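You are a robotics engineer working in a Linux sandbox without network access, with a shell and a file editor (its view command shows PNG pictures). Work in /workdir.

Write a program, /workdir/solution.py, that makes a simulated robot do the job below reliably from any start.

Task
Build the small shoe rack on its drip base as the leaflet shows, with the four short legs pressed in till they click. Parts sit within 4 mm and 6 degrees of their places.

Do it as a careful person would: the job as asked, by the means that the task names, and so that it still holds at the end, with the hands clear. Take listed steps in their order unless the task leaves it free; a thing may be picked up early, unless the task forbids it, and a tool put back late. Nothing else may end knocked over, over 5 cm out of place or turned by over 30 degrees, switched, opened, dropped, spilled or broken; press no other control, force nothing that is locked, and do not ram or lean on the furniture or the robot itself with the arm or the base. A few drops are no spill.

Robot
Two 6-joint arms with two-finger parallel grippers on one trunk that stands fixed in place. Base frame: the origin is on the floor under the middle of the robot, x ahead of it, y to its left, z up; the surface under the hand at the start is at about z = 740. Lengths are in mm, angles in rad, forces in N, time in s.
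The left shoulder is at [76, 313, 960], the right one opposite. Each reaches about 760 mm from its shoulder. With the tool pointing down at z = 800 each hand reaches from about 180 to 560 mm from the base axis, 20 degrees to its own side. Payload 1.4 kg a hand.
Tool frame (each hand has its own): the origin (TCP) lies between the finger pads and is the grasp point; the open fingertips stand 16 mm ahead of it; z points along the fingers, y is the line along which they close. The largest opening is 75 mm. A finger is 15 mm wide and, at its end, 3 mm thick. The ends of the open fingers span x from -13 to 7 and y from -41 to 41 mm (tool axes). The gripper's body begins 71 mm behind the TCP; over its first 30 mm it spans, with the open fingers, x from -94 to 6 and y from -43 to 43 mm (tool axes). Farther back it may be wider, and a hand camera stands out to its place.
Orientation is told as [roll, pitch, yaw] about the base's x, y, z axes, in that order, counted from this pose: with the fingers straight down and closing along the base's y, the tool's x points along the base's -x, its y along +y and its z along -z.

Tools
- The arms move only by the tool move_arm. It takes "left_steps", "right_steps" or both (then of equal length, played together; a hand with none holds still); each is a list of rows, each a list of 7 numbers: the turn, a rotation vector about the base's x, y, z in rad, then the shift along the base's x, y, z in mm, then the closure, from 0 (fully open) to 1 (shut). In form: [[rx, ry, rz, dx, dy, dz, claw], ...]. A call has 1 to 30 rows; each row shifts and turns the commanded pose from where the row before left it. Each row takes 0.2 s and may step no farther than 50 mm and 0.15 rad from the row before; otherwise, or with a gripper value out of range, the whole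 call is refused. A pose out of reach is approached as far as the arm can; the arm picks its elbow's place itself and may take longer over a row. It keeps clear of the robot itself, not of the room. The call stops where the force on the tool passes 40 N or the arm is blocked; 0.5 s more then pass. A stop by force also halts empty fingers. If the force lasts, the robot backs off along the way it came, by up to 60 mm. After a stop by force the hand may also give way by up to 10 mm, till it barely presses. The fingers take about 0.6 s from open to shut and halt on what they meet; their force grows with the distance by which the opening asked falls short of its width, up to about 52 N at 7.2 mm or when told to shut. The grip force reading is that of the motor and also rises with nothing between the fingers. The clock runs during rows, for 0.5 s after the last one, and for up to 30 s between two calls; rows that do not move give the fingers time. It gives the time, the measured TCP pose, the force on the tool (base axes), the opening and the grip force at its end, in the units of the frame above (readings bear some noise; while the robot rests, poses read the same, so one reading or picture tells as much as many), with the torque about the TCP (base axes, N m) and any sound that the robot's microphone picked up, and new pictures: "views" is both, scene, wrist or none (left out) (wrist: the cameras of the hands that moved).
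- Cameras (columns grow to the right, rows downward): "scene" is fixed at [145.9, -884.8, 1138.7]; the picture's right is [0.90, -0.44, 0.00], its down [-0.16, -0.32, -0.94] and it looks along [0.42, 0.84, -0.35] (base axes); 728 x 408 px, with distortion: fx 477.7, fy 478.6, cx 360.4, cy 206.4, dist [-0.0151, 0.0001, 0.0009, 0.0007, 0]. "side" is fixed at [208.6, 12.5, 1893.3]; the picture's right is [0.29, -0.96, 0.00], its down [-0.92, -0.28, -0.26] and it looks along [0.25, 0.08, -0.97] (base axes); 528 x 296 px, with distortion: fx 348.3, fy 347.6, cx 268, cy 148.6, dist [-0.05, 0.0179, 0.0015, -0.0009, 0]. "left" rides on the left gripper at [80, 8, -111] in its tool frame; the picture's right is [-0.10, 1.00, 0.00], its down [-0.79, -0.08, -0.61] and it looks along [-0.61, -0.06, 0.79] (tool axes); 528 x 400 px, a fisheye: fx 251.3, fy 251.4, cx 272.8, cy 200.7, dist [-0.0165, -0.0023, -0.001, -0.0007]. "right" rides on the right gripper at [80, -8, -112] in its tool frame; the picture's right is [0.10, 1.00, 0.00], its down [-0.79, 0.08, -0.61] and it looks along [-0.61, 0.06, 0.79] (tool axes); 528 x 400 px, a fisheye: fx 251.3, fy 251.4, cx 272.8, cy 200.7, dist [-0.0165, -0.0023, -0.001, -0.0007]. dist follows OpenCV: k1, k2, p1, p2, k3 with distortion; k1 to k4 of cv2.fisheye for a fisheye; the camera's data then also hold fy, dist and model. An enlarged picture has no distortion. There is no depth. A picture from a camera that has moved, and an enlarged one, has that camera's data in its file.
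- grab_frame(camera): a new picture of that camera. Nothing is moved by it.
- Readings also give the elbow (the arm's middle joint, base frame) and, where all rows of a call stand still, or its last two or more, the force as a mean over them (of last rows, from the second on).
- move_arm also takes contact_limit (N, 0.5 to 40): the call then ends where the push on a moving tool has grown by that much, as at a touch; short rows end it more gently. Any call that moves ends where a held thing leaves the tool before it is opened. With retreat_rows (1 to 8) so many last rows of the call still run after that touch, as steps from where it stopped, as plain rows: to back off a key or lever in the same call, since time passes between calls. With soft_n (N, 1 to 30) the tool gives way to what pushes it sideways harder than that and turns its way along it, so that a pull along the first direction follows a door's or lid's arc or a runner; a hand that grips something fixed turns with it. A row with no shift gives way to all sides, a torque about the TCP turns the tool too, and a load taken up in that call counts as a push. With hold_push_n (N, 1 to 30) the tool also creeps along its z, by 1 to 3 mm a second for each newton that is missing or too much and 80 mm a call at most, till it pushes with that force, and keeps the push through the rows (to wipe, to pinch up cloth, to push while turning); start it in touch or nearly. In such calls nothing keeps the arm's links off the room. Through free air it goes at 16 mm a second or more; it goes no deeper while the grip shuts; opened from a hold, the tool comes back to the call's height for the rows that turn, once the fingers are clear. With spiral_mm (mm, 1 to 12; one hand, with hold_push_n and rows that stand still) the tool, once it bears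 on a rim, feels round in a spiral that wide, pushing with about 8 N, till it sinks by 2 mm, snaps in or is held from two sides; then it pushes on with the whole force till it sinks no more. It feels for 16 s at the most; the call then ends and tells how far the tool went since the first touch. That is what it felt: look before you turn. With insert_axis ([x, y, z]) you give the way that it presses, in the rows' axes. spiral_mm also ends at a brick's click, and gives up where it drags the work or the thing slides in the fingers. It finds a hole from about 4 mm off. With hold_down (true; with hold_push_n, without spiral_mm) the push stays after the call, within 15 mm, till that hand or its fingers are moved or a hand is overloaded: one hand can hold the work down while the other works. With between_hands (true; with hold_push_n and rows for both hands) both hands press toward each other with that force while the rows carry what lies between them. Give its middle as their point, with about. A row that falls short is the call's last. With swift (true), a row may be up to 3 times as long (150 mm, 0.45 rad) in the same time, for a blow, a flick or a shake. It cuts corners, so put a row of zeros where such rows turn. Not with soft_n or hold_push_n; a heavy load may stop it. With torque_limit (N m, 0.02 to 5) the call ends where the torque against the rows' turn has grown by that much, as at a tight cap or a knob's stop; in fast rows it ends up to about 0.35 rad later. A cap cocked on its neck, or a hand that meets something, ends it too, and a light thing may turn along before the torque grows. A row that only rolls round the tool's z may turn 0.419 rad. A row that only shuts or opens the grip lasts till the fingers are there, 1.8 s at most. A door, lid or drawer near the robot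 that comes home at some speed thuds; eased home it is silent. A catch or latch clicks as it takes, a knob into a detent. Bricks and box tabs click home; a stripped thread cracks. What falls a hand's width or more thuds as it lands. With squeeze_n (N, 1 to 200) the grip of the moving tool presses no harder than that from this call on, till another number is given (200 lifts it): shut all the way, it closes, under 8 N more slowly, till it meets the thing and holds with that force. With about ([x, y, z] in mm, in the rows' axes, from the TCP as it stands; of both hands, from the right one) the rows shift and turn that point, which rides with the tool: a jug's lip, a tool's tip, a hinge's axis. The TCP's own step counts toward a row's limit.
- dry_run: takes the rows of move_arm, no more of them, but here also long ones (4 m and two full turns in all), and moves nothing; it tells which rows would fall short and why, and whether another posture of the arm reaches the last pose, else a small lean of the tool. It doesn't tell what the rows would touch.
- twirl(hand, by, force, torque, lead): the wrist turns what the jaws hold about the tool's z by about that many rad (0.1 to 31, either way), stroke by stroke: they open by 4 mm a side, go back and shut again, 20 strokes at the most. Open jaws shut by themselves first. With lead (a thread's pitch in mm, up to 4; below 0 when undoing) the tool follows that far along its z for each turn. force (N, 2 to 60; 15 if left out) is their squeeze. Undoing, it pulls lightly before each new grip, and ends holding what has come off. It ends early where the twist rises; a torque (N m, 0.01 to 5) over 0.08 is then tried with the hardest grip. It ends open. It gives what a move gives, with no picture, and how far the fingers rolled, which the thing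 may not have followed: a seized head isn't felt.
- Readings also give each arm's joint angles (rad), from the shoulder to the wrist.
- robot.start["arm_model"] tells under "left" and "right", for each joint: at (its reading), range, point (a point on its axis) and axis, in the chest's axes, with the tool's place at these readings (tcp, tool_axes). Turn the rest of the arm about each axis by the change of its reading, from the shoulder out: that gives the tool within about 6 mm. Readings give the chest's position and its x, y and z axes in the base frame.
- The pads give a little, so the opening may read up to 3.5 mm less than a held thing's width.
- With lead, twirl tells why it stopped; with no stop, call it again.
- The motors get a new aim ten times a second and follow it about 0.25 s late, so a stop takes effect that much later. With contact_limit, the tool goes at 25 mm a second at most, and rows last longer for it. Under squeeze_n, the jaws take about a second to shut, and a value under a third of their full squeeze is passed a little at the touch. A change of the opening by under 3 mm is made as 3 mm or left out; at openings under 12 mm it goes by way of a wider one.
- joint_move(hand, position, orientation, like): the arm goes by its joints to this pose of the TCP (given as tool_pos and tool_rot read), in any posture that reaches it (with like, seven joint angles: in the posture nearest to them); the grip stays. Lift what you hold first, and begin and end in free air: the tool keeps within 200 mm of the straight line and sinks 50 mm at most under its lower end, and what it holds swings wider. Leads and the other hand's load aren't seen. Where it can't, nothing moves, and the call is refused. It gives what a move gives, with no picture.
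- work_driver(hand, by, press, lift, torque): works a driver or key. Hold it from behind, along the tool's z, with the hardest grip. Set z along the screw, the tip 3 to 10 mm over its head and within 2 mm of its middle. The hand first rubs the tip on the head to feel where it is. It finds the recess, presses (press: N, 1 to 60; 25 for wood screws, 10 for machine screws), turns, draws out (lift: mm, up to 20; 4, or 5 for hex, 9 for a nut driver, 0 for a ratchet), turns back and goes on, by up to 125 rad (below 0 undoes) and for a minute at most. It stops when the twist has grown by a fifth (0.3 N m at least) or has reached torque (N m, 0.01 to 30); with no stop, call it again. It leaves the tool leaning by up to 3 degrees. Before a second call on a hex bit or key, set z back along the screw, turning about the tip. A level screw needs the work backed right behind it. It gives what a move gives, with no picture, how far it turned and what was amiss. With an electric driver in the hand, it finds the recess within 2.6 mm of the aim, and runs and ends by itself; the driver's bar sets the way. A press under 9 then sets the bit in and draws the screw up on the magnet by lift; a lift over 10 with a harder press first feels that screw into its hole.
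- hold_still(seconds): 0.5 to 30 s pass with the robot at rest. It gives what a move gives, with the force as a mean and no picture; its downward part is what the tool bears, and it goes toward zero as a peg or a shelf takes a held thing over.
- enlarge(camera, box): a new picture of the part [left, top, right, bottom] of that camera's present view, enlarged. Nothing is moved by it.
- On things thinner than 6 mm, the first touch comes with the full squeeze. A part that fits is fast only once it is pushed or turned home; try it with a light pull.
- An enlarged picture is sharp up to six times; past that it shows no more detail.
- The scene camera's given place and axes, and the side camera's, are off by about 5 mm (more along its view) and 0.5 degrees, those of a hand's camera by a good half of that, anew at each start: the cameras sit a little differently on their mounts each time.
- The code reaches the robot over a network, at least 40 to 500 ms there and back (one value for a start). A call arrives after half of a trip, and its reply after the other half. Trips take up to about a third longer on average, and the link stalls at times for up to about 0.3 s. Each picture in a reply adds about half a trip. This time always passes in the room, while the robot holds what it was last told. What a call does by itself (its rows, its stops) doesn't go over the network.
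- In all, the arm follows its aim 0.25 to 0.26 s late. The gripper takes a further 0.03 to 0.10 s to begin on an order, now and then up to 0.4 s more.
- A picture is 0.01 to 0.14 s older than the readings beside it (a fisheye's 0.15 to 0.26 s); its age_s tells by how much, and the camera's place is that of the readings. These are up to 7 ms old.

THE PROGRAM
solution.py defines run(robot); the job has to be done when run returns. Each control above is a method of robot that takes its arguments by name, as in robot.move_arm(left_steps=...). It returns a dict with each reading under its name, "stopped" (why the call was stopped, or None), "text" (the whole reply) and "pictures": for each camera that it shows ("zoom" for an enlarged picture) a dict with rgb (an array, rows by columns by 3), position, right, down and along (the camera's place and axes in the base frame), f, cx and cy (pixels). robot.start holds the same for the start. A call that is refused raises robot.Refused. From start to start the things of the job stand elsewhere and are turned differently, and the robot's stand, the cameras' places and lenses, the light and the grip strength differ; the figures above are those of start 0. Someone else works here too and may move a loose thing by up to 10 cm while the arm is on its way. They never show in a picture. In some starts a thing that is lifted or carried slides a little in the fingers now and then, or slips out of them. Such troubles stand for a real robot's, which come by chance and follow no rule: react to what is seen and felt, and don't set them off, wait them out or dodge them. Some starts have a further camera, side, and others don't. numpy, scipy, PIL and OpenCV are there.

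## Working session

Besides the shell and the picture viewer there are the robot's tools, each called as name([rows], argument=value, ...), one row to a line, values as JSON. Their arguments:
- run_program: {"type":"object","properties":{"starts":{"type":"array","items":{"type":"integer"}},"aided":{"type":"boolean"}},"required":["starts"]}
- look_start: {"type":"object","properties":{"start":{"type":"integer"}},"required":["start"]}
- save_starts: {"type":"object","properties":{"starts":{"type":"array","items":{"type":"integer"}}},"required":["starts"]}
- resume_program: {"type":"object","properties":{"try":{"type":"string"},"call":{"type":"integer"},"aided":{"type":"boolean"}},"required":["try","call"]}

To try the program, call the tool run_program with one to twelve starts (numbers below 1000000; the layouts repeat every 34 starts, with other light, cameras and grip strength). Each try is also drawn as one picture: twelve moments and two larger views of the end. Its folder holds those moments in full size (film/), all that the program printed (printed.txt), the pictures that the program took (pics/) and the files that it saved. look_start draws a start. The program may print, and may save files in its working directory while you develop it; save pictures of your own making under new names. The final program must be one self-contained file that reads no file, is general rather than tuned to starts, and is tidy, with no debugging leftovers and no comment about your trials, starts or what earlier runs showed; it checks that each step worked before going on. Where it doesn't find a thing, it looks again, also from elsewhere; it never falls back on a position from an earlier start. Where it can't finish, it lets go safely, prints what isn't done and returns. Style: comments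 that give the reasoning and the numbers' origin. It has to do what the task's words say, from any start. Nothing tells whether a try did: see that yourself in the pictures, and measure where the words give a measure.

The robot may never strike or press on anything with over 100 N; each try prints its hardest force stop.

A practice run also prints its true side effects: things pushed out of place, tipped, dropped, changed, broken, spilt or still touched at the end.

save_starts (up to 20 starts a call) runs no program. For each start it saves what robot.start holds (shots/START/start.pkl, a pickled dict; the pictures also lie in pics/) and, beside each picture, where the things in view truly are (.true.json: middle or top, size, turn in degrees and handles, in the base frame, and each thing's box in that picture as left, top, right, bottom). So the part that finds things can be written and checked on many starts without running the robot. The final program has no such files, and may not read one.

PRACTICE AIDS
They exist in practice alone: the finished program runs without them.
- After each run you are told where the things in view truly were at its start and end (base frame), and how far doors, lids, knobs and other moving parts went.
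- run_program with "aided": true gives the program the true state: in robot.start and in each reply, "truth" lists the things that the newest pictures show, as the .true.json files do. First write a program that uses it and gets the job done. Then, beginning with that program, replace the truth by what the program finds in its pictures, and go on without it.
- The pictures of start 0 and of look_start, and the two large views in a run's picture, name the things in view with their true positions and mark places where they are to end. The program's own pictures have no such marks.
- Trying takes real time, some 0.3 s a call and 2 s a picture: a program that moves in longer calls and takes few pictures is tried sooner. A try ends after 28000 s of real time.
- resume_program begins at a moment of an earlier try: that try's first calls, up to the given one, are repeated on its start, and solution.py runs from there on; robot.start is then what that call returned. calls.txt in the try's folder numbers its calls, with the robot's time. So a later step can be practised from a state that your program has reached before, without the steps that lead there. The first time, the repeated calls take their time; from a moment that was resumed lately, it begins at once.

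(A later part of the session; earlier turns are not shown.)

```bash
cd /workdir && cat src/g_job.py | head -c 29000
```

```text
# ------------------------------------------------------------------------------------------------
# The job.
# ------------------------------------------------------------------------------------------------
BASE_SEAT, BAR_DEPTH = 8.0, 20.0
RISE = {"leg": LEG - BAR_DEPTH, "post": POST - BAR_DEPTH, "bar": POCKET_FLOOR}  # to the seat of the next part
HANDOVER, DETOUR = 3.0, 15.0  # costs, beside those of postures and gaps: of a handover, and of a further change of grip
IN_PADS = spread(2, 0.3, 2, 0.4, 2, 0.4), spread(5, 0.3, 5, 0.4, 2, 0.4)  # a held part can shift and turn only along the pads
NUDGED = spread(2, 2, 0, 0, 0, 1)         # a thing on the table that is about to be picked from
DEPTH = {"leg": BOSS_TOP - BASE_SEAT, "post": BAR_DEPTH, "handle": BAR_DEPTH, "bar": BAR_DEPTH, "rod": 12.0}
TIPS = {"leg": [[0, 0, 0]], "post": [[0, 0, 0]], "rod": [[0, -SOCKET_X, 0], [0, SOCKET_X, 0]],
        "bar": [[0, -SOCKET_Y, 0], [0, SOCKET_Y, 0]], "handle": [[0, -SOCKET_Y, 0], [0, SOCKET_Y, 0]]}
PLAY = {"leg": spread(0.2, 0.2, 0.5, 0.7, 0.7, 0), "post": spread(0.6, 0.6, 0.5, 1.5, 1.5, 0),
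        "bar": spread(1.5, 1.5, 0.7, 0.7, 1.5, 0.7), "rod": spread(1, 2, 0.7, 0.3, 0, 0.3),
        "handle": spread(1.5, 1.5, 0.7, 0.7, 2, 0.7)}
# A rod has only 2 mm of play at each end. So it comes down with one end low and 5 mm short of its wall,
# slides up to that wall, and only then is its other end lowered.
SLANT = pose(rot_x(-3 * DEG))
WAY_IN = {kind: [shift(0, 0, depth + 8), shift(0, 0, depth - 9)] for kind, depth in DEPTH.items()}
WAY_IN["rod"] = [shift(0, -5, 28) @ SLANT, shift(0, -5, 11.5) @ SLANT, shift(0, 2.5, 11.5) @ SLANT, shift(0, 2, 4)]


class Slot:
    """A place in the rack. It follows the parts that carry it, as they were last seen."""

    def __init__(self, kind, base, x, y, under=()):
        self.kind, self.base, self.x, self.y, self.under, self.part = kind, base, x, y, under, None
        self.z = under[0].z + RISE[under[0].kind] + ROD_R * (kind == "rod") if under else TABLE + BASE_SEAT

    @property
    def carriers(self):
        return [slot.part for slot in self.under]

    def pose(self):
        base, under = self.base.pose, [slot.part.pose if slot.part else slot.pose() for slot in self.under]
        if self.kind == "leg":
            return base @ shift(self.x, self.y, BASE_SEAT)
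        if self.kind in ("post", "handle"):
            y = self.y * np.sign(under[0][:3, 1] @ base[:3, 1])
            return pose(rot_z(yaw_of(under[0])), [*apply(under[0], [0, y, RISE["bar"]])[:2], self.z])
        if self.kind == "bar":  # its pockets face the middle
            ends = np.array([apply(T, [0, 0, RISE[self.under[0].kind] + BAR_DEPTH]) for T in under])
            along = -np.sign(self.x) * base[:3, 1]
        else:
            ends = np.array([apply(T, [0, self.y * np.sign(T[:3, 1] @ base[:3, 1]), POCKET_FLOOR + ROD_R]) for T in under])
            along = base[:3, 0]
        along = (ends[1] - ends[0]) * np.sign((ends[1] - ends[0]) @ along)
        return pose(rot_z(np.arctan2(-along[0], along[1])), [*ends.mean(0)[:2], self.z])


def rack_slots(base):
    """All places, as the leaflet's steps 2 to 8."""
    ends, sides = (-SOCKET_X, SOCKET_X), (-SOCKET_Y, SOCKET_Y)
    pegs = [Slot("leg", base, x, y) for x in ends for y in sides]
    steps = [pegs]
    for tier in range(2):
        bars = [Slot("bar", base, x, 0, [peg for peg in pegs if peg.x == x]) for x in ends]
        rods = [Slot("rod", base, 0, y, bars) for y in (-POCKET_PITCH, 0, POCKET_PITCH)]
        pegs = [Slot("post", base, bar.x, y, [bar]) for bar in bars for y in sides]
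        steps += [bars, rods, [Slot("handle", base, bar.x, 0, [bar]) for bar in bars] if tier else pegs]
    return steps


class Job(Table):
    def __init__(self, robot):
        super().__init__(robot)
        self.steps = []                            # the slots
        self.tried, self.past = [], [np.zeros(3)]  # the parts and the lookouts that were tried for the present one
        self.base_stays = False

    def stand_off(self, arm, T, opening=None):
        """The nearest pose above or behind T that is well clear of all things, with a free line to T.
        The less the arm is known there, the more room it keeps."""
        other, results = self.other(arm), []
        room = min(10 + 2.5 * norm(arm.calibration.doubt(arm.calibration.joints(T))[:3]), FAR)
        for direction in (EZ, -T[:3, 2], unit(EZ - T[:3, 2]), unit(-T[:3, 2] * [1, 1, 0] + 0.2 * EZ)):
            line = np.array([shift(*(d * direction)) @ T for d in range(0, 121, 8)])
            q = arm.calibration.joints(line)
            gaps = clearance(arm.balls(q, opening, loaded=False), self.obstacles(), other.balls(other.q[None])[0])
            cost = posture_cost(q)
            for k in range(3, len(line)):
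                results.append((cost[k] - min(gaps[1:k].min(), 6) - min(gaps[k], room) / 2 + 0.1 * k, len(results), line[k]))
        return min(results)[2]

    # -- picking ---------------------------------------------------------------------------------
    def approach(self, arm, part, twin, grip, opening):
        """Brings the hand to the pose part.pose @ twin @ grip, with a look from just before it."""
        kind, other, root = part.kind, self.other(arm), part.chain()[-1]

        def goal():
            return part.pose @ twin @ grip

        def gate():
            return goal() @ shift(0, 0, -45) if other.held is part else self.stand_off(arm, goal(), opening)

        self.go(arm, gate(), opening)
        for _ in range(3):  # a look that corrects much has started far off, and is checked by another
            before = inv(arm.pose) @ goal()
            if other.held is part:
                shares = self.look([arm], [other.hand])
            else:
                root.sigma = np.maximum(root.sigma, NUDGED * (root is not self.base))
                shares = self.look([arm], list(dict.fromkeys([root, part])), lambda: [part.corners()] * (kind == "bar"))
            if shares.get(part, 0) < GONE - 0.05:
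                raise Missing(part)
            change, T = norm((inv(arm.pose) @ goal() - before)[:3, 3]), gate()
            arm.line(T, step=6)
            arm.settle(T, within=1.5, tries=2)
            if change < 7:
                break
        arm.enter(goal())
        arm.settle(goal(), within=1.2, tries=2)

    def close_on(self, arm, part, twin, grip):
        kind, opening = part.kind, WIDTH[part.kind] + 2 * MARGIN
        self.approach(arm, part, twin, grip, opening)
        if kind != "base" and part.shape.distance(grip[None, :3, 3])[0] > 5:  # the fingertips go down to the table
            arm.line(part.pose @ twin @ grip @ shift(0, 0, 6), step=2, learn=0)
        arm.set_opening(0)
        if abs(arm.width - WIDTH[kind] + 1.5) > 3.5:
            arm.set_opening(opening)
            raise Trouble(f"the fingers missed the {kind}")

    def grasp(self, arm, part, twin, grip):
        self.close_on(arm, part, twin, grip)
        slip = untwist(inv(arm.pose) @ part.pose @ twin @ grip) * [1, 0, 1, 0, 1, 0]
        arm.grip.put(arm.hand, twist(slip), IN_PADS[part.kind == "rod"])
        part.put(arm.grip, inv(grip), np.zeros(6))
        arm.held, self.other(arm).held = part, None

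    def let_go(self, arm, parent, place, sigma):
        """Opens the fingers on a part that is supported at `place`, and takes the hand away."""
        part = arm.held
        arm.relax()
        arm.held = None
        part.put(parent, place if parent is None else inv(parent.pose) @ place, sigma)
        self.withdraw(arm, part)

    def withdraw(self, arm, part):
        arm.set_opening(WIDTH[part.kind] + 2 * MARGIN)
        arm.line(self.stand_off(arm, arm.pose), step=6)

    def pick(self, arm, part, k):
        """Lifts a part by its grip number k, unless the hand has it already."""
        if arm.held is not part:
            grip = GRIPS[part.kind][0][k]
            twin = inv(part.pose) @ reach_table(arm, part.kind, part.pose, grip[None], self.obstacles(), True)[1][0]
            self.tried.append(part)
            self.park(self.other(arm))
            self.grasp(arm, part, twin, grip)
            arm.line(raised(arm.pose, LIFT[part.kind]), step=5)
            self.tried.pop()

    def hand_over(self, giver, meeting, twin, grip):
        part, taker = giver.held, self.other(giver)
        self.go(giver, meeting)
        self.grasp(taker, part, twin, grip)
        giver.set_opening(WIDTH[part.kind] + 2 * MARGIN)
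        giver.line(giver.pose @ shift(0, 0, -45))
        self.park(giver)

    # -- placing ---------------------------------------------------------------------------------
    def watch(self, arm, points, past):
        """A camera can't tell distance well, so the other arm comes to look at the points from across
        this one's line of sight. Returns the arms that look."""
        watcher, eye = self.other(arm), arm.eye.pose
        blind, urgent = unit((points - eye[:3, 3]) * [1, 1, 0]), 1.5 - 0.5 * in_sight(apply(inv(eye), points), 0.9)

        def worth(eyes):
            rays = points - eyes[:, None]
            across, steep = abs(np.cross(unit(rays * [1, 1, 0]), blind)[..., 2]), -unit(rays)[..., 2]
            return (urgent * (0.2 + across) * np.clip(steep / 0.35, 0, 1) * np.clip((0.95 - steep) / 0.25, 0.3, 1)
                    / np.maximum(norm(rays), 200) * np.clip(cdist(eyes, past).min(1, keepdims=True) / 80, 0.1, 1))

        for _ in range(3):
            total, T = self.lookout(watcher, points, worth, 0.7)
            past.append((T @ watcher.eye.rel)[:3, 3])
            if total > 0 and self.route(watcher, T, 0) is not None:
                self.go(watcher, T, opening=0)
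                return [arm, watcher]
        return [arm]

    def insert(self, arm, slot, twin):
        """Brings the held part into its slot, such that it has the pose slot.pose() @ twin there."""
        part, kind, past = arm.held, slot.kind, [np.zeros(3)]
        tips, way_in = np.array(TIPS[kind], float), WAY_IN[kind]

        def tool(place):
            return slot.pose() @ place @ twin @ inv(arm.grip.rel @ part.rel)

        def offsets():
            return apply(inv(slot.pose()) @ part.pose @ inv(twin), tips) - tips

        def ends():
            return [apply(slot.pose(), tip + [[0, 0, DEPTH[kind] - 12], [0, 0, DEPTH[kind] + 22]]) for tip in tips]

        self.go(arm, tool(raised(way_in[0], 6)))
        for _ in range(2):
            arm.shake(tool(raised(way_in[0], 6)))
            lookers = self.watch(arm, apply(slot.pose(), tips + [0, 0, DEPTH[kind] + 5]), past)
            for _ in range(3):  # a look that corrects much has started far off, and is checked by another
                before = offsets()
                self.check_hold(arm, self.look(lookers, slot.carriers, ends), slot)
                change = norm((offsets() - before)[:, :2]).max()
                self.note_look(kind, before, offsets())
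                arm.line(tool(way_in[0]), step=4)
                arm.settle(tool(way_in[0]), apply(arm.grip.rel @ part.rel @ inv(twin), tips))
                if change < 3:
                    break
            arm.clicked = False
            for place in way_in[1:]:
                arm.line(tool(place), step=2, learn=0)
            if offsets()[:, 2].max() < DEPTH[kind] - 4:
                arm.line(tool(shift(0, 0, -2)), step=3, learn=0)
            for push in (3,) if kind == "rod" else (3, 5, 7):  # wriggling lets the chamfers lead the hand
                height = offsets()[:, 2].mean()
                arm.shake(tool(shift(0, 0, max(height - 3, 0))), (0, 0, -push), learn=0, size=0.7 if kind == "rod" else 1)
                if offsets()[:, 2].mean() < 1 and height < 3.5:
                    break
            if kind == "leg" and offsets()[0, 2] < 10:
                self.press(arm)
            elif offsets()[:, 2].mean() > 2:
                self.look(lookers, slot.carriers, ends)
            self.note_look('in', offsets(), offsets())
            if arm.clicked if kind == "leg" else offsets()[:, 2].max() < 7:
                break
            arm.relax()
            arm.line(raised(arm.pose, way_in[0][2, 3] + 6 - offsets()[:, 2].mean()), step=4)
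        else:
            raise Trouble(f"the {kind} doesn't go in")
        slot.part = part
        self.let_go(arm, self.base, slot.pose(), PLAY[kind])
        if kind != "leg":
            self.verify(slot, lookers, ends)

    def press(self, arm):
        """Pushes a leg home. It clicks at 7 to 15 N. The arm counts as blocked from about 25 N on, and at full
        reach from 14; wriggling then frees what the joints' friction has taken of the push."""
        try:
            for push in (10, 14, 18, 21, 24):
                if not arm.clicked:
                    arm.line(arm.pose, force=(0, 0, -push), learn=0, rest=3)
        except Stopped:
            for push in (8, 11):
                if not arm.clicked:
                    with contextlib.suppress(Stopped):
                        arm.shake(arm.pose, (0, 0, -push), learn=0)

    def check_hold(self, arm, shares, slot):
        if shares.get(arm.held, 1) < GONE - 0.1:
            raise Trouble(f"the {slot.kind} doesn't show in the fingers")
        for body in slot.carriers or [self.base]:
            if shares.get(body, 1) < GONE - 0.1:
                raise Missing(body)

    def verify(self, slot, arms, close):
        """Looks whether the part sits in its slot. If it doesn't, it is taken as loose again."""
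        part, tips = slot.part, np.array(TIPS[slot.kind], float)
        part.sigma = PLAY[slot.kind] + spread(0, 0, 2, 0.7 * (len(tips) > 1), 0, 0)
        try:
            share = self.look(arms, slot.carriers + [part], close).get(part, 1)
        except Reversed:
            share = 0
        off = apply(inv(slot.pose()) @ part.pose, tips) - tips
        part.sigma = PLAY[slot.kind]
        self.note_look('PLACED ' + slot.kind + f' {share:.2f}', off, off)
        if share < GONE - 0.05 or off[:, 2].max() > 3.5:
            slot.part, part.home = None, part.rel
            raise Trouble(f"the {slot.kind} doesn't sit in its place")
        part.facing = np.inf

    def note_look(self, *a):
        pass

    # -- choosing --------------------------------------------------------------------------------
    def pick_costs(self, parts):
        """For each arm and part, what each grip costs. A part in a hand is the only choice, as it is held.
        A pick that went wrong makes that part dearer."""
        costs = {}
        for arm in self.arms:
            if arm.held:
                same = np.arange(len(GRIPS[arm.held.kind][0])) == arm.name_grip()
                return {(arm, arm.held): np.where(same, 0, np.inf)}
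        for arm, part in itertools.product(self.arms, parts):
            cost = reach_table(arm, part.kind, part.pose, GRIPS[part.kind][0], self.obstacles(), True)[0]
            costs[arm, part] = cost + 1.5 * self.tried.count(part)
        return costs

    def handovers(self, here, there):
        """Plans in which one hand picks a part and the other takes it over."""
        firsts, plans = {}, []
        picks = [(c + more, arm, k, part) for (arm, part), cost in here.items()
                 for k, (c, more) in enumerate(zip(cost, GRIPS[part.kind][1] + crowding(part.kind))) if c < np.inf]
        for _, arm, k, part in sorted(picks, key=lambda pick: pick[0]):
            firsts.setdefault((arm, k), part)
        for (arm, k), part in list(firsts.items())[:8]:
            (grips, liking), taker = GRIPS[part.kind], self.other(arm)
            cost, *handover = plan_handover(arm, taker, part.kind, grips[k], np.minimum(there[taker], 2 * liking + DETOUR),
                                            self.obstacles())
            plans.append((here[arm, part][k] + liking[k] + HANDOVER + cost, arm, part, k, handover))
        return plans

    def astray(self):
        """Parts that have fallen or sit badly. They are in the way of any other, and are taken first."""
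        used = [slot.part for step in self.steps for slot in step]
        return [b for b in self.things if b.parent is self.base and b not in used]

    def fill(self, slot):
        """Brings a part into the slot in the easiest way, or else takes one step toward that."""
        kind, (grips, liking) = slot.kind, GRIPS[slot.kind]
        astray = [b for b in self.astray() if b.kind == kind]
        here = self.pick_costs(astray or [b for b in self.things if b.kind == kind and b.parent is not self.base])
        if not here:
            raise DeadEnd(f"no {kind} is left")
        if slot in self.steps[1]:  # bars near the base go first: they are hard to get at once the rack is tall
            gap = {bar: self.base.shape.distance(apply(inv(self.base.pose), bar.corners())).min() for _, bar in here}
            here = {(arm, bar): cost + 2.5 * ramp(gap[bar], 20, 70) for (arm, bar), cost in here.items()}
        if astray and min(cost.min() for cost in here.values()) > 16 and self.poke(astray[0]):
            return
        there = {arm: reach_table(arm, kind, slot.pose(), arm.grips(kind), self.obstacles(*astray))[0] + liking
                 for arm in self.arms}
        plans = [(cost[k] + there[arm][k], arm, part, k, None) for (arm, part), cost in here.items()
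                 for k in [np.argmin(cost + there[arm])]]
        direct = min(plan[0] for plan in plans)
        if kind == "bar" and direct > 9 and self.restage(here, there, direct - 2):
            return
        if direct > (9 if kind == "bar" else 6):
            plans += self.handovers(here, there)
        cost, arm, part, k, handover = min(plans, key=lambda plan: plan[0])
        self.note(kind, cost, arm.side, grips[k], tuple(handover) if handover else None)
        if cost == np.inf:
            if kind == "bar" or not self.restage(here, there):
                raise Trouble(f"no hand can bring a {kind} to its place")
            return
        self.pick(arm, part, k)
        if handover:
            self.hand_over(arm, *handover)
        else:
            place = reach_table(arm, kind, slot.pose(), arm.grips(kind)[k, None], self.obstacles())[1][0]
            self.insert(arm, slot, inv(slot.pose()) @ place)

    def note(self, *a):
        pass

    # -- making room -----------------------------------------------------------------------------
    def free_spots(self, part, bodies):
        """Places on the table, well clear of the bodies, where a part may be stood."""
        front = front_of(self.obstacles()) + 8
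        spots = np.array([raised(on_table(x, y, yaw * DEG), -part.shape.low[2]) for x in np.arange(front, 620, 25)
                          for y in range(-425, 426, 25) for yaw in range(0, 360, 15)])
        spots = spots[placed(spots, part.shape.balls)[:, :, 0].min(1) >= front]
        return spots[side_gap(spots, part.shape.balls[::2], [b for b in bodies if b.parent is None]) > 18]

    def restage(self, here, there=None, limit=np.inf, keep_clear=()):
        """Stands one of the parts in `here` somewhere else on the table, such that taking it from there to a
        place whose grips cost `there` costs less than the limit. Tells whether that could be done."""
        results = []
        for part in {part for _, part in here}:
            kind, (grips, liking) = part.kind, GRIPS[part.kind]
            bodies = self.obstacles(part) + list(keep_clear)
            spots = self.free_spots(part, bodies)
            before = {arm: cost + liking for (arm, p), cost in here.items() if p is part}
            after = there or {arm: liking for arm in self.arms}

            def rough(costs):
                return np.min([(posture_cost(inverse(spots[:, None] @ grips[best], arm.side)) + cost[best]).min(1)
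                               for arm, cost in costs.items() for best in [np.argsort(cost)[:24:2]]], 0)

            total = rough(before) + rough(after)
            for spot in spots[[k for k in np.argsort(total)[:240:12] if total[k] < np.inf]]:
                at = {arm: reach_table(arm, kind, spot, grips, bodies) for arm in self.arms}
                onward = min((at[arm][0] + after[arm]).min() for arm in self.arms)
                results += [(cost[k] + at[arm][0][k] + onward, arm, part, k, spot, at[arm][1][k]) for arm, cost in before.items()
                            for k in [np.argmin(cost + at[arm][0])] if onward < limit]
        cost, arm, part, k, spot, place = min(results, key=lambda r: r[0], default=(np.inf,) * 6)
        if cost < np.inf:
            self.note("restage " + part.kind, cost, arm.side, GRIPS[part.kind][0][k], spot)
            self.pick(arm, part, k)
            self.stand(arm, spot, inv(spot) @ place)
        return cost < np.inf

    def stand(self, arm, spot, twin):
        part = arm.held

        def tool(height):
            return raised(spot, height) @ twin @ inv(arm.grip.rel @ part.rel)

        self.go(arm, tool(36))
        self.look([arm])
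        arm.line(tool(8), step=5)
        arm.settle(tool(8), within=2)
        arm.line(tool(-3), step=2.5, learn=0)
        now = part.pose @ inv(twin)
        self.let_go(arm, None, pose(rot_z(yaw_of(now)), [*now[:2, 3], spot[2, 3]]), NUDGED)
        self.look([arm], [part])

    def plan_poke(self, part):
        """The cost, arm, first tool pose and push for shoving a lying part along itself to where it can be taken."""
        bodies, ends, plans = self.obstacles(part), apply(part.pose, part.shape.tubes[0, :6].reshape(2, 3)), []
        turns = [aim(yaw * DEG, lean * DEG, roll * DEG)
                 for yaw in range(0, 360, 30) for lean in (0, 20, 40) for roll in (-20, 0, 20)]
        for (near, far), length in itertools.product((ends, ends[::-1]), (25, 50, 80, 120)):
            along = unit((far - near) * [1, 1, 0])
            swept = stations(part.pose, shift(*length * along) @ part.pose, 4)
            after = min(reach_table(arm, part.kind, swept[-1], GRIPS[part.kind][0], bodies)[0].min() for arm in self.arms)
            blocked = ramp(clearance(placed(raised(swept, 4), part.shape.balls), bodies).min(), -3, -8)
            push = (14 + length) * along  # the fingertips start 14 mm before the end, and 2 mm off its middle
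            starts = np.array([pose(R, near - 14 * along + side * np.cross(EZ, along) - 2 * EZ) @ shift(0, 0, -16)
                               for R in turns for side in (-2, 2)])
            path = np.concatenate([shift(*d) @ starts for d in (30 * EZ, 0 * push, push / 2, push)])
            for arm in self.arms:
                q = arm.calibration.joints(path, 3)
                balls = arm.balls(q, 0)
                gaps = np.r_[clearance(balls, bodies), clearance(balls[:len(balls) // 2], [part])].reshape(6, -1).min(0)
                cost = (posture_cost(q) + arm.dislike(q)).reshape(4, -1).mean(0) + gap_cost(gaps)
                plans.append((cost.min() + min(after, 25) + 30 * blocked + length / 30, arm, starts[cost.argmin()], push))
        return min(plans, key=lambda plan: plan[0])

    def poke(self, part):
        """A leg, post or rod that has rolled against something leaves no room for a finger beside it. The shut
        fingers push it along till one end is free. Tells whether they could."""
        if part.kind in ("bar", "handle") or np.ptp(part.corners()[:, 2]) > 30:
            return False
        cost, arm, start, push = self.plan_poke(part)
        self.note("poke", cost, arm.side, inv(part.pose) @ start, shift(*push) @ start)
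        if cost < np.inf:
            grip = inv(part.pose) @ start
            self.park(self.other(arm))
            self.approach(arm, part, np.eye(4), grip, 0)
            # Aimed 3 mm low, so that the joints' friction can't take the tips over the end.
            arm.line(shift(*push - 3 * EZ) @ part.pose @ grip, step=3, learn=0)
            arm.relax()
            arm.line(raised(shift(*-8 * unit(push)) @ arm.pose, 40), step=5)
            self.forget(part)
            self.find_lost(self.open_slots())
        return cost < np.inf

    def within_reach(self, T, limit):
        """Whether each slot could be reached at a cost under the limit, were the base at T."""
        base = Body("base", SHAPES["base"], rel=T)
        slots = sorted(sum(rack_slots(base), []), key=lambda s: (s.kind != "bar", -s.pose()[0, 3]))
        return all(any((reach_table(arm, s.kind, s.pose(), GRIPS[s.kind][0], bodies)[0] + GRIPS[s.kind][1]).min() < limit
                       for arm in self.arms) for bodies in (None, [base]) for s in slots)

    def plan_drag(self, path, bodies):
        """The cost, arm and grip for sliding the base through these poses."""
        (grips, liking), plans = GRIPS["base"], [(np.inf, None, None)]
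        for arm in self.arms:
            q = np.array([arm.calibration.joints(T @ grips, 2) for T in path])
            cost = posture_cost(q).mean(0) + liking + arm.dislike(q[0])
            for k in np.argsort(cost)[:20]:
                balls = arm.balls(q[:, k], WIDTH["base"] + 2 * MARGIN)
                gap = min(clearance(balls, bodies).min() - 4, clearance(balls[:1], [self.base])[0])
                plans.append((cost[k] + gap_cost(gap), arm, grips[k]))
        return min(plans, key=lambda p: p[0])

    def drag(self, arm, grip, path):
        """Slides the base along the path by a boss. The round boss turns a little between the pads, so the
        hand looks after each stretch, and goes on only while it has room for the rest."""
        base = self.base
        self.park(self.other(arm))
        self.close_on(arm, base, np.eye(4), grip)
        try:
            for T in [*path[1:], path[-1], path[-1]]:  # the base lags, and catches up at the end
                grip = inv(base.pose) @ arm.pose
                q = arm.calibration.joints(T[None] @ grip)
                if posture_cost(q)[0] > 10 or clearance(arm.balls(q), self.obstacles(base))[0] < 3:
                    break
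                arm.line(T @ grip, step=4)
                now = arm.pose @ inv(grip)
                base.put(None, on_table(*now[:2, 3], yaw_of(now)), NEW)
                arm.view = self.picture(arm)
                locate([arm.view], [base], [base])
                if self.fit([arm], [arm], [arm.view], []).get(base, 0) < GONE:
                    raise Missing(base)
                self.note_look('drag', way(T, base.pose)[None] * [1, 1, 1, 57, 57, 57], 0 * T[:1, :1])
        finally:
            arm.relax()
            self.withdraw(arm, base)

    def bring_near(self):
        """Slides the empty base, as little as will do, to where all its slots are within easy reach.
        A bar that is in the way is stood aside instead; the next call then goes on."""
        base, shares = self.base, np.linspace(0, 1, 9)
        moves = np.array([[x, y, 0, 0, 0, yaw * DEG] for x in range(-200, 1, 20) for y in range(-100, 101, 25)
                          for yaw in range(-90, 91, 10)])
        paths = moved(np.tile(base.pose, (len(moves) * 9, 1, 1)), (moves[:, None] * shares[:, None]).reshape(-1, 6))
        rim, blocked = base.shape.edges[::7, :4] * [1, 1, 1, 0], {}
        for body in self.obstacles(base):
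            if body.parent is None:  # the fingers need 18 mm between the base and a bar
                gaps = side_gap(paths, rim, [body]).reshape(-1, 9)
                blocked[body] = (gaps < np.minimum(gaps[:, :1] - 2 + 20 * shares, 18)).any(1)
        effort = norm(moves[:, :2]) + 180 * abs(moves[:, 5]) + sum(
            np.where(rows, 150 if body.kind == "bar" else np.inf, 0) for body, rows in blocked.items())
        for k in np.argsort(effort)[:np.isfinite(effort).sum()]:
            path, bars = paths[9 * k:9 * k + 9], [body for body, rows in blocked.items() if rows[k]]
            if not self.within_reach(path[-1], 0.7):
                continue
            cost, arm, grip = self.plan_drag(path, self.obstacles(base, *bars))
            if cost < 5 and not bars:
                self.note("drag", cost, arm.side, grip, path[-1])
                self.drag(arm, grip, path)
                return True
            room = [Body("", base.shape, rel=T) for T in path] + [Body("", SHAPES["rack"], rel=path[-1])]
            if cost < 5 and self.restage(self.pick_costs(bars), keep_clear=room):
                return True
        return False

    # -- the whole -------------------------------------------------------------------------------
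    def is_stuck(self, arm):
        """Whether the held part is still in or on another thing."""
        return arm.held and clearance(placed(arm.held.pose[None], arm.held.shape.balls), self.obstacles())[0] < -2

    def back_off(self):
        """Takes away any push, and brings both hands into free air."""
        for arm in self.arms:
            arm.relax()
            if clearance(arm.balls(arm.q[None]), self.obstacles())[0] < 6:
                arm.line(raised(arm.pose, 30) if arm.held else self.stand_off(arm, arm.pose), step=5)
            if self.is_stuck(arm):
    
```

```bash
cd /workdir && cat src/g_job.py | tail -c +28900; sed -n 254,278p src/f_scene.py
```

```text
, 30) if arm.held else self.stand_off(arm, arm.pose), step=5)
            if self.is_stuck(arm):
                raise Trouble(f"the {arm.held.kind} doesn't come free")

    def recover(self, trouble):
        """A thing that didn't show is looked at from elsewhere, and is sought if it doesn't show from there."""
        if isinstance(trouble, Dropped):
            self.forget(trouble.body)
        else:
            for arm in self.arms:
                arm.shunned += [arm.goal] * (arm.goal is not None)
        self.back_off()
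        if isinstance(trouble, Missing) and trouble.body in self.obstacles():
            body = trouble.body
            views = self.overview(body.corners(), np.ones(8), self.past)
            for thing in [body.chain()[-1]] + [body] * (body.parent is not self.base or body in self.astray()):
                hit, total = tally(views, outlined(self.family(thing)))
                if hit < (GONE + 0.05) * total or (thing is body and total < 6 and len(self.past) > 2):
                    self.forget(thing)
                    break
        for part in self.astray():
            if self.tried.count(part) % 3 == 2:  # it may have been a false find
                self.doubted.append(part.pose)
                self.tried.append(part)
                self.forget(part)
        self.find_lost(self.open_slots())

    def open_slots(self):
        """The empty slots that a part could have dropped into."""
        return [slot for slot in self.empty_slots() if all(slot.carriers)]

    def empty_slots(self):
        """In the leaflet's order; within a step, the far ones first, so that none is reached for over another."""
        return [slot for step in self.steps for slot in sorted(step, key=lambda s: -s.pose()[0, 3]) if slot.part is None]

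    def next_step(self):
        slot, loose = self.empty_slots()[0], [arm.held for arm in self.arms if arm.held] or self.astray()
        if loose and loose[0].kind != slot.kind:  # it was only being moved out of the way
            if not self.restage(self.pick_costs(loose[:1])):
                self.change_grip(loose[0])
        elif self.base_stays or self.within_reach(self.base.pose, 2.5) or not self.bring_near():
            self.base_stays = True
            self.fill(slot)

    def change_grip(self, part):
        """Passes a part from hand to hand, so that it is held as it can be stood on the table."""
        plans = self.handovers(self.pick_costs([part]), {arm: GRIPS[part.kind][1] for arm in self.arms})
        cost, arm, part, k, handover = min(plans, key=lambda plan: plan[0], default=(np.inf,) * 5)
        if cost == np.inf:
            raise Trouble("a part lies where no hand can take it")
        self.pick(arm, part, k)
        self.hand_over(arm, *handover)

    def build(self):
        """Goes on till all slots are filled. After a step that went wrong it recovers and tries anew."""
        self.steps, trouble = self.steps or rack_slots(self.base), None
        while self.empty_slots():
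            left, self.tried, self.doubted, self.past = len(self.empty_slots()), [], [], [np.zeros(3)]
            for arm in self.arms:
                arm.shunned = []
            for _ in range(20):
                try:
                    if trouble:
                        self.recover(trouble)
                    trouble = self.arms[0].goal = self.arms[1].goal = None
                    self.next_step()
                except DeadEnd:
                    raise
                except Trouble as new:
                    print(f"Trying anew: {new}.")
                    trouble = new
                if len(self.empty_slots()) < left:
                    break
            else:
                raise DeadEnd(str(trouble or "the next part can't be brought to its place"))

    def inspect(self):
        """Looks over the whole rack from three sides. Returns the slots whose parts don't show in their places."""
        slots, past = sum(self.steps, []), [np.zeros(3)]
        points = np.concatenate([slot.part.corners() for slot in slots])
        views = [view for _ in range(3) for view in self.overview(points, np.ones(len(points)), past)]
        found = agreement(samples(views, [slot.part for slot in slots]))
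        self.note_inspect(found)
        return [slot for slot in slots for hit, total in [found[slot.part]]
                if total > 12 and hit < GONE * total and not self.shows(slot.part)]

    def shows(self, part):
        """Whether a part fits two close looks from different places."""
        past = [np.zeros(3)]
        views = [view for _ in range(2) for view in self.overview(part.corners(), np.ones(8), past, True)]
        locate(views, [part], [part], tries=2)
        hit, total = tally(views, [part])
        self.note_find(part, 'shows', hit, total, 0)
        return hit >= (GONE - 0.05) * total

    def note_inspect(self, *a):
        pass

    def lower(self, arm):
        """Lowers the held part straight down till it or the hand meets something."""
        poses = np.array([raised(arm.pose, -drop) for drop in range(0, 500, 2)])
        q = arm.calibration.joints(poses)
        free = (clearance(arm.balls(q), self.obstacles()) > 0) & (joint_room(q).min(1) > 0)
        arm.line(poses[free.argmin()], step=4, learn=0)

    def finish(self):
        """Sets down what the hands still hold, best on a free spot, and takes them out of the way."""
        for arm in self.arms:
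            for attempt in range(5):
                try:
                    if self.is_stuck(arm):  # what it is stuck on carries it
                        self.let_go(arm, None, arm.held.pose, np.zeros(6))
                    self.back_off()
                    if arm.held and not (attempt < 3 and self.restage(self.pick_costs([]))):
                        self.lower(arm)
                        self.let_go(arm, None, arm.held.pose, np.zeros(6))
                    self.park(arm)
                    break
                except Trouble as trouble:
                    print(f"While leaving: {trouble}.")
                    arm.shunned += [arm.goal] * (arm.goal is not None)

    def work(self):
        self.build()
        wrong = self.inspect()
        if wrong and all(slot in self.steps[-1] + self.steps[-2] for slot in wrong):  # nothing rests on these
            for slot in wrong:
                self.forget(slot.part)
                slot.part = None
            self.find_lost(self.open_slots())
            self.build()
            wrong = self.inspect()
        if wrong:
            print(f"These parts don't seem to sit right: {', '.join(slot.kind for slot in wrong)}.")


def run(robot):
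    job = Job(robot)
    try:
        job.survey()
        job.work()
    except Trouble as trouble:
        left = [slot.kind for slot in job.empty_slots()] if job.steps else ["all parts"]
        print(f"The work has stopped: {trouble}. Still to be placed: {', '.join(left) or 'nothing'}.")
    job.finish()
                fits = hit > FITS * total and all(h > GONE * t for h, t in found if t > 10)
                fits &= root.kind != "leaflet" or score > 0.8  # its print is full of edges
                results.append((hit / (total + 15) + 0.4 * score, fits, root.rel))
        self.things = before[0]
        root.put(None, *before[1:])
        return sorted(results, key=lambda r: -r[0])

    def find(self, view, family, region):
        """Takes a thing into the known ones where it fits a view well, if it does anywhere in the region."""
        for _, fits, T in self.sightings(view, family, region):
            if fits:
                self.things = list(dict.fromkeys(self.things + family))
                family[0].put(None, T, NEW)
                family[0].facing = 0
                return True
        return False

    def note_find(self, *a):
        pass

    def face_bar(self, bar, views):
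        """Finds which way round a bar is, by fitting it in all four ways. Earlier looks count too, but no more
        than one good look does. Tells whether it was otherwise than it seemed."""
        start, home, sigma, worth = bar.rel, bar.home, bar.sigma, np.array([bar.facing, 0.0, 0.0, 0.0])
        for k, flip in enumerate(FLIPS):
```

```bash
cd /workdir && cat src/e_plan.py; cat dev/inject.py dev/stub_job.py
```

```text
# ------------------------------------------------------------------------------------------------
# Planning: which hand takes which part by which grip, and by which way it gets there.
# ------------------------------------------------------------------------------------------------
FAR = 30.0      # mm: gaps wider than this aren't told apart
MARGIN = 7.0    # mm between each open finger and the part
FINGERTIPS = shift(0, 0, -15)  # a grip that keeps the fingers off the table under a thin part


def clearance(balls, bodies, others=()):
    """For each set of balls in a stack, the least gap to the table, the bodies and other balls."""
    points, radii = balls[..., :3], balls[..., 3]
    gaps = np.minimum(points[..., 2] - TABLE - radii, FAR)
    low, high = (points - radii[..., None]).min(1), (points + radii[..., None]).max(1)
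    for body in bodies:
        T, shape = body.pose, body.shape
        middle, half = apply(T, (shape.low + shape.high) / 2), abs(T[:3, :3]) @ (shape.high - shape.low) / 2
        rows = np.flatnonzero(((low < middle + half + FAR) & (high > middle - half - FAR)).all(1))
        local = apply(inv(T), points[rows])
        i, j = np.nonzero(norm(np.maximum(np.maximum(shape.low - local, local - shape.high), 0)) - radii[rows] < FAR)
        for k in range(0, len(i), 20000):
            a, b = i[k:k + 20000], j[k:k + 20000]
            gaps[rows[a], b] = np.minimum(gaps[rows[a], b], shape.distance(local[a, b]) - radii[rows[a], b])
    if len(others):
        reach = others[:, 3:] + FAR
        for k in np.flatnonzero(((low < (others[:, :3] + reach).max(0)) & (high > (others[:, :3] - reach).min(0))).all(1)):
            gaps[k] = np.minimum(gaps[k], (cdist(points[k], others[:, :3]) - others[:, 3]).min(1) - radii[k])
    return gaps.min(1)


def side_gap(poses, balls, bodies):
    """For a thing of balls at each of these poses, its least gap to the bodies as seen from above."""
    balls = placed(poses, balls)
    balls[..., 2] = TABLE + 500
    return clearance(balls, [Body("", block_shape(([*b.shape.low[:2], 0], [*b.shape.high[:2], 1000])), None, b.pose) for b in bodies])


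def stand_gap(q):
    """The hand's gap to the room that the robot keeps it out of: its stand and the arm's foot.

    The sizes are those at which dry_run reports the robot's body; they hold to about 8 mm.
    """
    hand = np.array([[87, 0, -120, 10], [-3, -12, 8, 9], [-3, 12, 8, 9], [-44, 0, -166, 25]]
                    + [[x, y, -76, 21] for x in (-78, -10) for y in (-30, 30)], float)
    x, y, z, radius = np.moveaxis(placed(forward(q, "left"), hand), 2, 0)
    foot = arm_foot("left")
    blocks = np.array([[x - 175, z - 861], [np.hypot(x - foot[0], y - foot[1]) - 65, z - 1040]])
    gaps = np.hypot(*np.maximum(blocks, 0).swapaxes(0, 1)) + np.minimum(blocks.max(1), 0)
    return (gaps.min(0) - radius).min(1)


def joint_room(q):
    return np.minimum(q - JOINT_LOW, JOINT_HIGH - q)


def posture_cost(q):
    """Grows as joints near their ends, the elbow gets straight and the hand nears the stand: no room is left
    there to correct. An elbow bent by 0.6 rad leaves 23 mm of reach, one bent by 0.25 only 4."""
    room = joint_room(q)
    good, cost = room.min(-1) > 0, np.full(q.shape[:-1], np.inf)
    q, room = q[good], room[good]
    cost[good] = (((0.12 / (room + 0.05)) ** 2 + 400 * np.maximum(0.04 - room, 0)).sum(1)
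                  + 25 * ramp(q[:, 2] - FOREARM_RISE, 0.6, 0.25) ** 2 + 0.3 * q[:, 4] ** 2 + 0.05 * q[:, 5] ** 2 + gap_cost(stand_gap(q) / 2.5))
    return cost


def gap_cost(gap):
    """A gap of 3 mm is about what the hand may be off by after a look."""
    return np.where(gap > 0, (4 / np.maximum(gap - 1, 2)) ** 2 + 8 * np.maximum(3 - gap, 0), np.inf)


def make_grips(kind):
    """The tool's poses in a part's axes, and how little each is liked.

    The fingers close across the part and lean along it. A lean of 20 to 40 degrees lays the longest
    line of the part on the pads, and lets the camera see the part's end.
    """
    grips = []
    for lean in range(-60, 81, 10):
        liking = ((lean - 30) / 45) ** 2
        if kind in ("leg", "post"):
            length, depths = (LEG, (9, 18)) if kind == "leg" else (POST, (20, 36))
            grips += [(pose(aim(0, lean * DEG), [0, 0, length - s]), liking + 0.5 * (s < 12)) for s in depths]
        elif kind == "rod" and -20 <= lean <= 60:
            grips += [(pose(aim(90 * DEG, lean * DEG), [0, y, 0]) @ shift(0, 0, -3), liking + (y / 40) ** 2)
                      for y in (-45, -20, 0)]
        elif kind == "bar" and -30 <= lean <= 60:
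            grips += [(pose(aim(k * 90 * DEG, lean * DEG), [0, k * y, 27]), liking + (y / 40) ** 2)
                      for y in (-40, -20, 0, 20) for k in (-1, 1)]
        elif kind == "handle" and -20 <= lean <= 60:
            grips += [(pose(rot_y(side * DEG) @ aim(90 * DEG, lean * DEG), [0, y, HOOP_TOP]),
                       liking + (y / 45) ** 2 + (side / 60) ** 2) for y in (-35, 0, 35) for side in range(-60, 61, 15)]
        elif kind == "base" and 0 <= lean <= 50:  # a boss, by the fingertips, which stay above the rim
            grips += [(pose(aim(yaw * DEG, lean * DEG), [x, y, 26]) @ shift(0, 0, -9), liking)
                      for x in (-SOCKET_X, SOCKET_X) for y in (-SOCKET_Y, SOCKET_Y) for yaw in range(0, 360, 20)]
    grips += [(grip, 10 + abs(lean) / 30) for lean in range(-40, 51, 10) for grip in spare_grips(kind, lean * DEG)]
    return np.array([g for g, _ in grips]), np.array([liking for _, liking in grips])


def spare_grips(kind, lean):
    """Grips for a part that has fallen and lies on its side, or upside down."""
    if kind in ("leg", "post"):
        length = SHAPES[kind].high[2]
        return [pose(aim(0, np.pi / 2 + lean), [0, 0, share * length]) @ FINGERTIPS for share in (0.2, 0.35, 0.5, 0.65, 0.8)]
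    along = aim(90 * DEG, lean)
    if kind == "rod":
        return [pose(along, [0, y, 0]) @ FINGERTIPS for y in (-90, -45, 0)]
    if kind == "handle":
        return [pose(rot_y(side * DEG) @ along, [0, y, HOOP_TOP]) @ FINGERTIPS for y in (-35, 0, 35) for side in (-90, 90)]
    if kind == "bar":  # over its teeth, by the fingers' front halves, or else from below
        return [pose(rot_y(side * DEG) @ rot_z(end) @ along, [0, y * np.cos(end), 23]) @ shift(0, 0, -back)
                for side, back in ((-90, 10), (90, 10), (180, 5)) for end in (0, np.pi) for y in (-44, -20, 20)]
    return []


def make_twins(kind):
    """The changes of a part's axes that leave it looking the same."""
    spins = np.arange(24) * 15 * DEG
    if kind in ("leg", "post"):
        flip = pose(rot_x(np.pi), [0, 0, LEG if kind == "leg" else POST])
        return np.array([end @ pose(rot_z(a)) for end in (np.eye(4), flip) for a in spins])
    if kind == "rod":
        return np.array([pose(rot_z(end) @ rot_y(a)) for end in (0, np.pi) for a in spins])
    return np.array([pose(rot_z(end)) for end in ((0,) if kind == "bar" else (0, np.pi))])


GRIPS = {kind: make_grips(kind) for kind in WIDTH}
TWINS = {kind: make_twins(kind) for kind in WIDTH}
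LIFT = {"bar": 36, "leg": 34, "post": 34, "rod": 26, "handle": 34}  # out of a socket, and 12 mm more
# A loose bar rolls to face the pads as they shut, so the hand may take it leaning across it: degrees, cost.
ROLLS = {0: 0.0, -10: 1.5, 10: 1.5, -18: 3.0, 18: 3.0}


def reach_table(arm, kind, place, grips, bodies=None, loose=False):
    """For each grip, the cost of holding a part at `place` and of lifting it from there, and the twin of
    `place` that gives it. Without bodies, only the joints count."""
    twins, extra = TWINS[kind], 0
    if loose and kind == "bar":
        twins = np.array([shift(0, 0, 23) @ pose(rot_y(a * DEG)) @ shift(0, 0, -23) for a in ROLLS])
        extra = np.c_[list(ROLLS.values())]
    tools = (place @ twins)[:, None] @ grips
    cost = np.full(tools.shape[:2], np.inf)
    q = inverse(tools, arm.side)
    near = (tools[..., 2, 2] < 0.3) & (joint_room(q)[..., [0, 1, 3, 4, 5]].min(-1) > -0.25)
    if near.any():
        cost[near] = sum(posture_cost(arm.calibration.joints(raised(tools[near], z), 2)) for z in (0, LIFT[kind])) / 2
    good = np.isfinite(cost)
    if bodies is not None and good.any():
        q = arm.calibration.joints(tools[good], 3)
        balls = arm.balls(q, WIDTH[kind] + 2 * MARGIN, loaded=False)
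        gap = np.min([clearance(balls + [0, 0, z, 0], bodies) for z in (0, 18, LIFT[kind])], 0)
        cost[good] += gap_cost(gap) + arm.dislike(q)
    return (cost + extra).min(0), place @ twins[(cost + extra).argmin(0)]


def crowding(kind):
    """For each grip, a cost for taking up the half of the part that the other hand needs in a handover."""
    balls = placed(GRIPS[kind][0], hand_balls(WIDTH[kind]))
    along = balls[..., 1] if kind in ("handle", "rod", "bar") else SHAPES[kind].high[2] / 2 - balls[..., 2]
    return np.maximum((along + balls[..., 3]).max(1) + 6, 0) / 10


def meeting_poses(side, bodies):
    """Tool poses in the free room before the chest, where both hands reach with ease, and their costs: a part
    that slips should fall on the table, and not far."""
    places = np.array([[[x, 0, z, 110]] for x in (330, 420, 500) for z in (900, 980, 1060, 1140)], float)
    gaps = clearance(places, bodies)
    places = places[gaps >= min(gaps.max(), 0), 0, :3]
    turns = [aim(-SIDE[side] * yaw * DEG, tilt * DEG) @ rot_z(roll * DEG)
             for yaw in range(0, 91, 15) for tilt in range(15, 106, 15) for roll in range(-105, 106, 15)]
    costs = (places[:, 2] - 900) / 300 + ramp(places[:, 0] - front_of(bodies), 60, 0)
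    return np.array([pose(R, place) for place in places for R in turns]), np.repeat(costs, len(turns))


def front_of(bodies):
    """The least x to which the table is known to reach."""
    return min(b.corners()[:, 0].min() for b in bodies if b.parent is None)


def parked(arm):
    """Joint angles with the hand high up and off to its own side."""
    k = SIDE[arm.side]
    return inverse(pose(aim(k * 10 * DEG, 30 * DEG), [350, k * 430, 1060]), arm.side)


def plan_handover(giver, taker, kind, grip, wanted, bodies):
    """The giver holds a part by `grip`; `wanted` is what each grip would cost the taker afterward.
    Returns the cost, the giver's pose, and the part's twin and the grip for the taker."""
    grips, opening = GRIPS[kind][0], WIDTH[kind] + 2 * MARGIN
    choice = [k for k in np.argsort(wanted + crowding(kind))[:24] if np.isfinite(wanted[k])]
    pairs = np.array(list(itertools.product(range(len(TWINS[kind])), choice)), int).reshape(-1, 2)
    relative = inv(grip) @ TWINS[kind][pairs[:, 0]] @ grips[pairs[:, 1]]
    balls = np.r_[hand_balls(WIDTH[kind]), hand_balls(opening)[:52]]
    cost = wanted[pairs[:, 1]]
    for width in (WIDTH[kind], opening):  # lifted by 2 m, the table doesn't count
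        gap = clearance(placed(raised(relative, 2000), hand_balls(width)), [], balls + [0, 0, 2000, 0])
        cost = cost + gap_cost(gap - 3) / 2
    best = [k for k in np.argsort(cost)[:150] if np.isfinite(cost[k])]
    meetings, own = meeting_poses(giver.side, bodies)
    q = giver.calibration.joints(meetings, 2)
    own = own + posture_cost(q) + giver.dislike(q)
    meetings, own = (part[np.argsort(own)[:1500]] for part in (meetings, own))
    q = inverse(meetings[:, None] @ relative[best], taker.side)
    total = own[:, None] + cost[best] + posture_cost(q) + taker.dislike(q)
    results = []
    for i, j in zip(*np.unravel_index(np.argsort(total, None)[:min(120, np.isfinite(total).sum())], total.shape)):
        tools = meetings[i] @ relative[best[j]] @ np.array([np.eye(4), shift(0, 0, -45)])
        mine, theirs = giver.calibration.joints(meetings[i:i + 1]), taker.calibration.joints(tools)
        fixed, moving = giver.balls(mine, opening, loaded=False), taker.balls(theirs, opening)
        room = min(clearance(fixed, bodies).min(), clearance(moving, bodies).min(),
                   clearance(moving[:, -2 - LINKS:], [], fixed[0]).min(), clearance(fixed[:, -2 - LINKS:], [], moving[0]).min())
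        if room > 20:  # a taker that has to get around the giver may find no way
            coming = taker.balls(np.linspace(parked(taker), theirs[1], 15), opening)
            around_giver = 4 * (clearance(coming, [], fixed[0]).min() < 5)
            twin, k = pairs[best[j]]
            results.append((own[i] + cost[best[j]] + (posture_cost(theirs) + taker.dislike(theirs)).mean() + around_giver,
                            meetings[i], TWINS[kind][twin], grips[k]))
            if len(results) > 5 and not around_giver:
                break
    return min(results, key=lambda r: r[0], default=(np.inf,))


def waypoints(arm, ends, count):
    """Joint angles through which a way between two ends may lead: poses above and behind them, and `count`
    random ones, each between the ends and around them."""
    rng, tools = np.random.default_rng(len(arm.shunned)), arm.calibration.true(ends)
    poses = [moved(T, np.r_[up * EZ - back * unit((T[:3, 3] - arm_foot(arm.side)) * [1, 1, 0]), 0, 0, 0])
             for T in tools for up, back in ((25, 0), (60, 0), (110, 0), (25, 40), (70, 70), (150, 50), (200, 120))]
    poses += [T @ shift(0, 0, -back) for T in tools for back in (40, 100)]
    steps = rng.normal([-20, 0, 50, 0, 0, 0], [60, 60, 50, 0.2, 0.2, 0.2], (count, 6)) * rng.uniform(0.2, 2, (count, 1))
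    around = arm.calibration.joints(np.r_[poses, moved(tools[np.arange(count) % 2], steps)])
    between = ends[0] + rng.random((count, 1)) * (ends[1] - ends[0])
    between += rng.normal([0, -0.3, -0.1, 0, 0, 0], [0.2, 0.25, 0.3, 0.4, 0.2, 0.3], (count, 6))
    return np.clip(np.r_[around, between], JOINT_LOW + 0.03, JOINT_HIGH - 0.03)


def hazard(arm, q, bodies):
    """How ill the held part would fall at these joint angles: off the table's front, out of reach, or far down."""
    if not arm.held:
        return np.zeros(len(q))
    x, _, z = placed(arm.calibration.true(q) @ arm.grip.rel @ arm.held.rel, arm.held.shape.balls).T[:3]
    return 6 * ramp(x.min(0) - front_of(bodies), 90, -30) ** 2 + 2 * ramp(x.mean(0), 600, 720) + (z.min(0) - TABLE) / 150


def cheapest(costs, passable, rounds):
    """The cheapest passable chain of legs from node 0 to node 1, or None. Only the legs of the chain that
    is the cheapest so far are checked; blocked ones are struck from the costs."""
    for _ in range(rounds):
        before, route = dijkstra(costs, indices=0, return_predecessors=True)[1], [1]
        if before[1] < 0:
            break
        while route[0]:
            route.insert(0, before[route[0]])
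        for a, b in zip(route, route[1:]):
            if not passable(a, b):
                costs[a] *= 1.03  # the other legs from there are likely blocked as well
                costs[a, b] = costs[b, a] = 0
                break
        else:
            return route
    return None


def plan_route(arm, goal, bodies, other, opening=None):
    """Corners (joint angles) of a free way from where the arm is to `goal`: the shortest and safest through
    some waypoints, checked leg by leg, and as far from all things as can be. None if there is none."""
    ends, fixed = np.array([arm.q, goal]), other.balls(other.q[None])[0]
    levers = np.array([500, 500, 400, 250, 200, 130])  # mm that the hand moves for one rad of each joint

    def gaps(q):
        balls = arm.balls(q, opening)
        load = balls[:, len(hand_balls(0)):-LINKS]  # the robot's body doesn't reach past x = 150
        return np.minimum(np.minimum(clearance(balls, bodies, fixed), stand_gap(q) - 6),
                          (load[..., 0] - load[..., 3]).min(1, initial=np.inf) - 150)

    def free(q, wanted):
        """Near the ends, the gap has only to grow from what it is there."""
        return gaps(q) >= np.minimum((tight + wanted / 130 * cdist(q * levers, ends * levers)).min(1), wanted)

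    tight = gaps(ends) - 1.5
    for wanted, count in ((20, 30), (11, 60), (4, 120)):
        nodes = waypoints(arm, ends, count)
        nodes = np.r_[ends, nodes[free(nodes, wanted)]]
        lengths = cdist(nodes * levers, nodes * levers)
        costs, risks = 40 + lengths, hazard(arm, nodes, bodies)
        passable = functools.cache(lambda a, b: free(np.linspace(nodes[a], nodes[b], 4 + int(lengths[a, b] / 14)), wanted).all())
        route = cheapest(costs, passable, 5 * count)
        if route:
            return nodes[cheapest(costs * (1 + (risks + risks[:, None]) / 2), passable, 5 * count) or route]
    return None


def eased(arm, corners):
    """Rows along the corners that start and end each leg gently, so that no corner is cut."""
    path = []
    for a, b in zip(corners, corners[1:]):
        balls = arm.balls(np.linspace(a, b, 6))[..., :3]
        length, done = max(norm(np.diff(balls, axis=0)).max(1).sum(), 1e-3), 0.0
        while done < length:
            done += min(7 + 0.7 * done, 5 + 0.45 * (length - done), 45)
            path.append(a + (b - a) * min(done / length, 1))
    return path
import drops
def limit(job,n):
    left=len(job.empty_slots());f=Job.next_step
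    def g(self):
        if len(self.empty_slots())<=left-n: raise DeadEnd('LIMIT')
        return f(self)
    Job.next_step=g
drops.install(job,dict(leg=.1,bar=.15,rod=.15,post=.15,handle=.3))
import sys;sys.path.insert(0,'/workdir/dev')
from hooks import *
def run(robot):
    job=None
    try:
        job=restore(robot)
        if job is None:
            job=Job(Spy(robot));job.survey();compare(job)
        exec(open('/workdir/dev/inject.py').read(),globals(),dict(job=job))
        if getattr(job,'pending',None):
            k,b=job.pending;job.pending=None
            try: Job.recover(job,globals()[k](b or 'x'))
            except DeadEnd: raise
            except Trouble as t: print('Trying anew (resumed):',t)
        job.work();msg='DONE'
    except Exception as e: traceback.print_exc(file=sys.stdout);msg=repr(e)
    try: job.finish()
    except Exception as e: traceback.print_exc(file=sys.stdout);msg+=' FINISH '+repr(e)
    print(' '*2600+msg)
```

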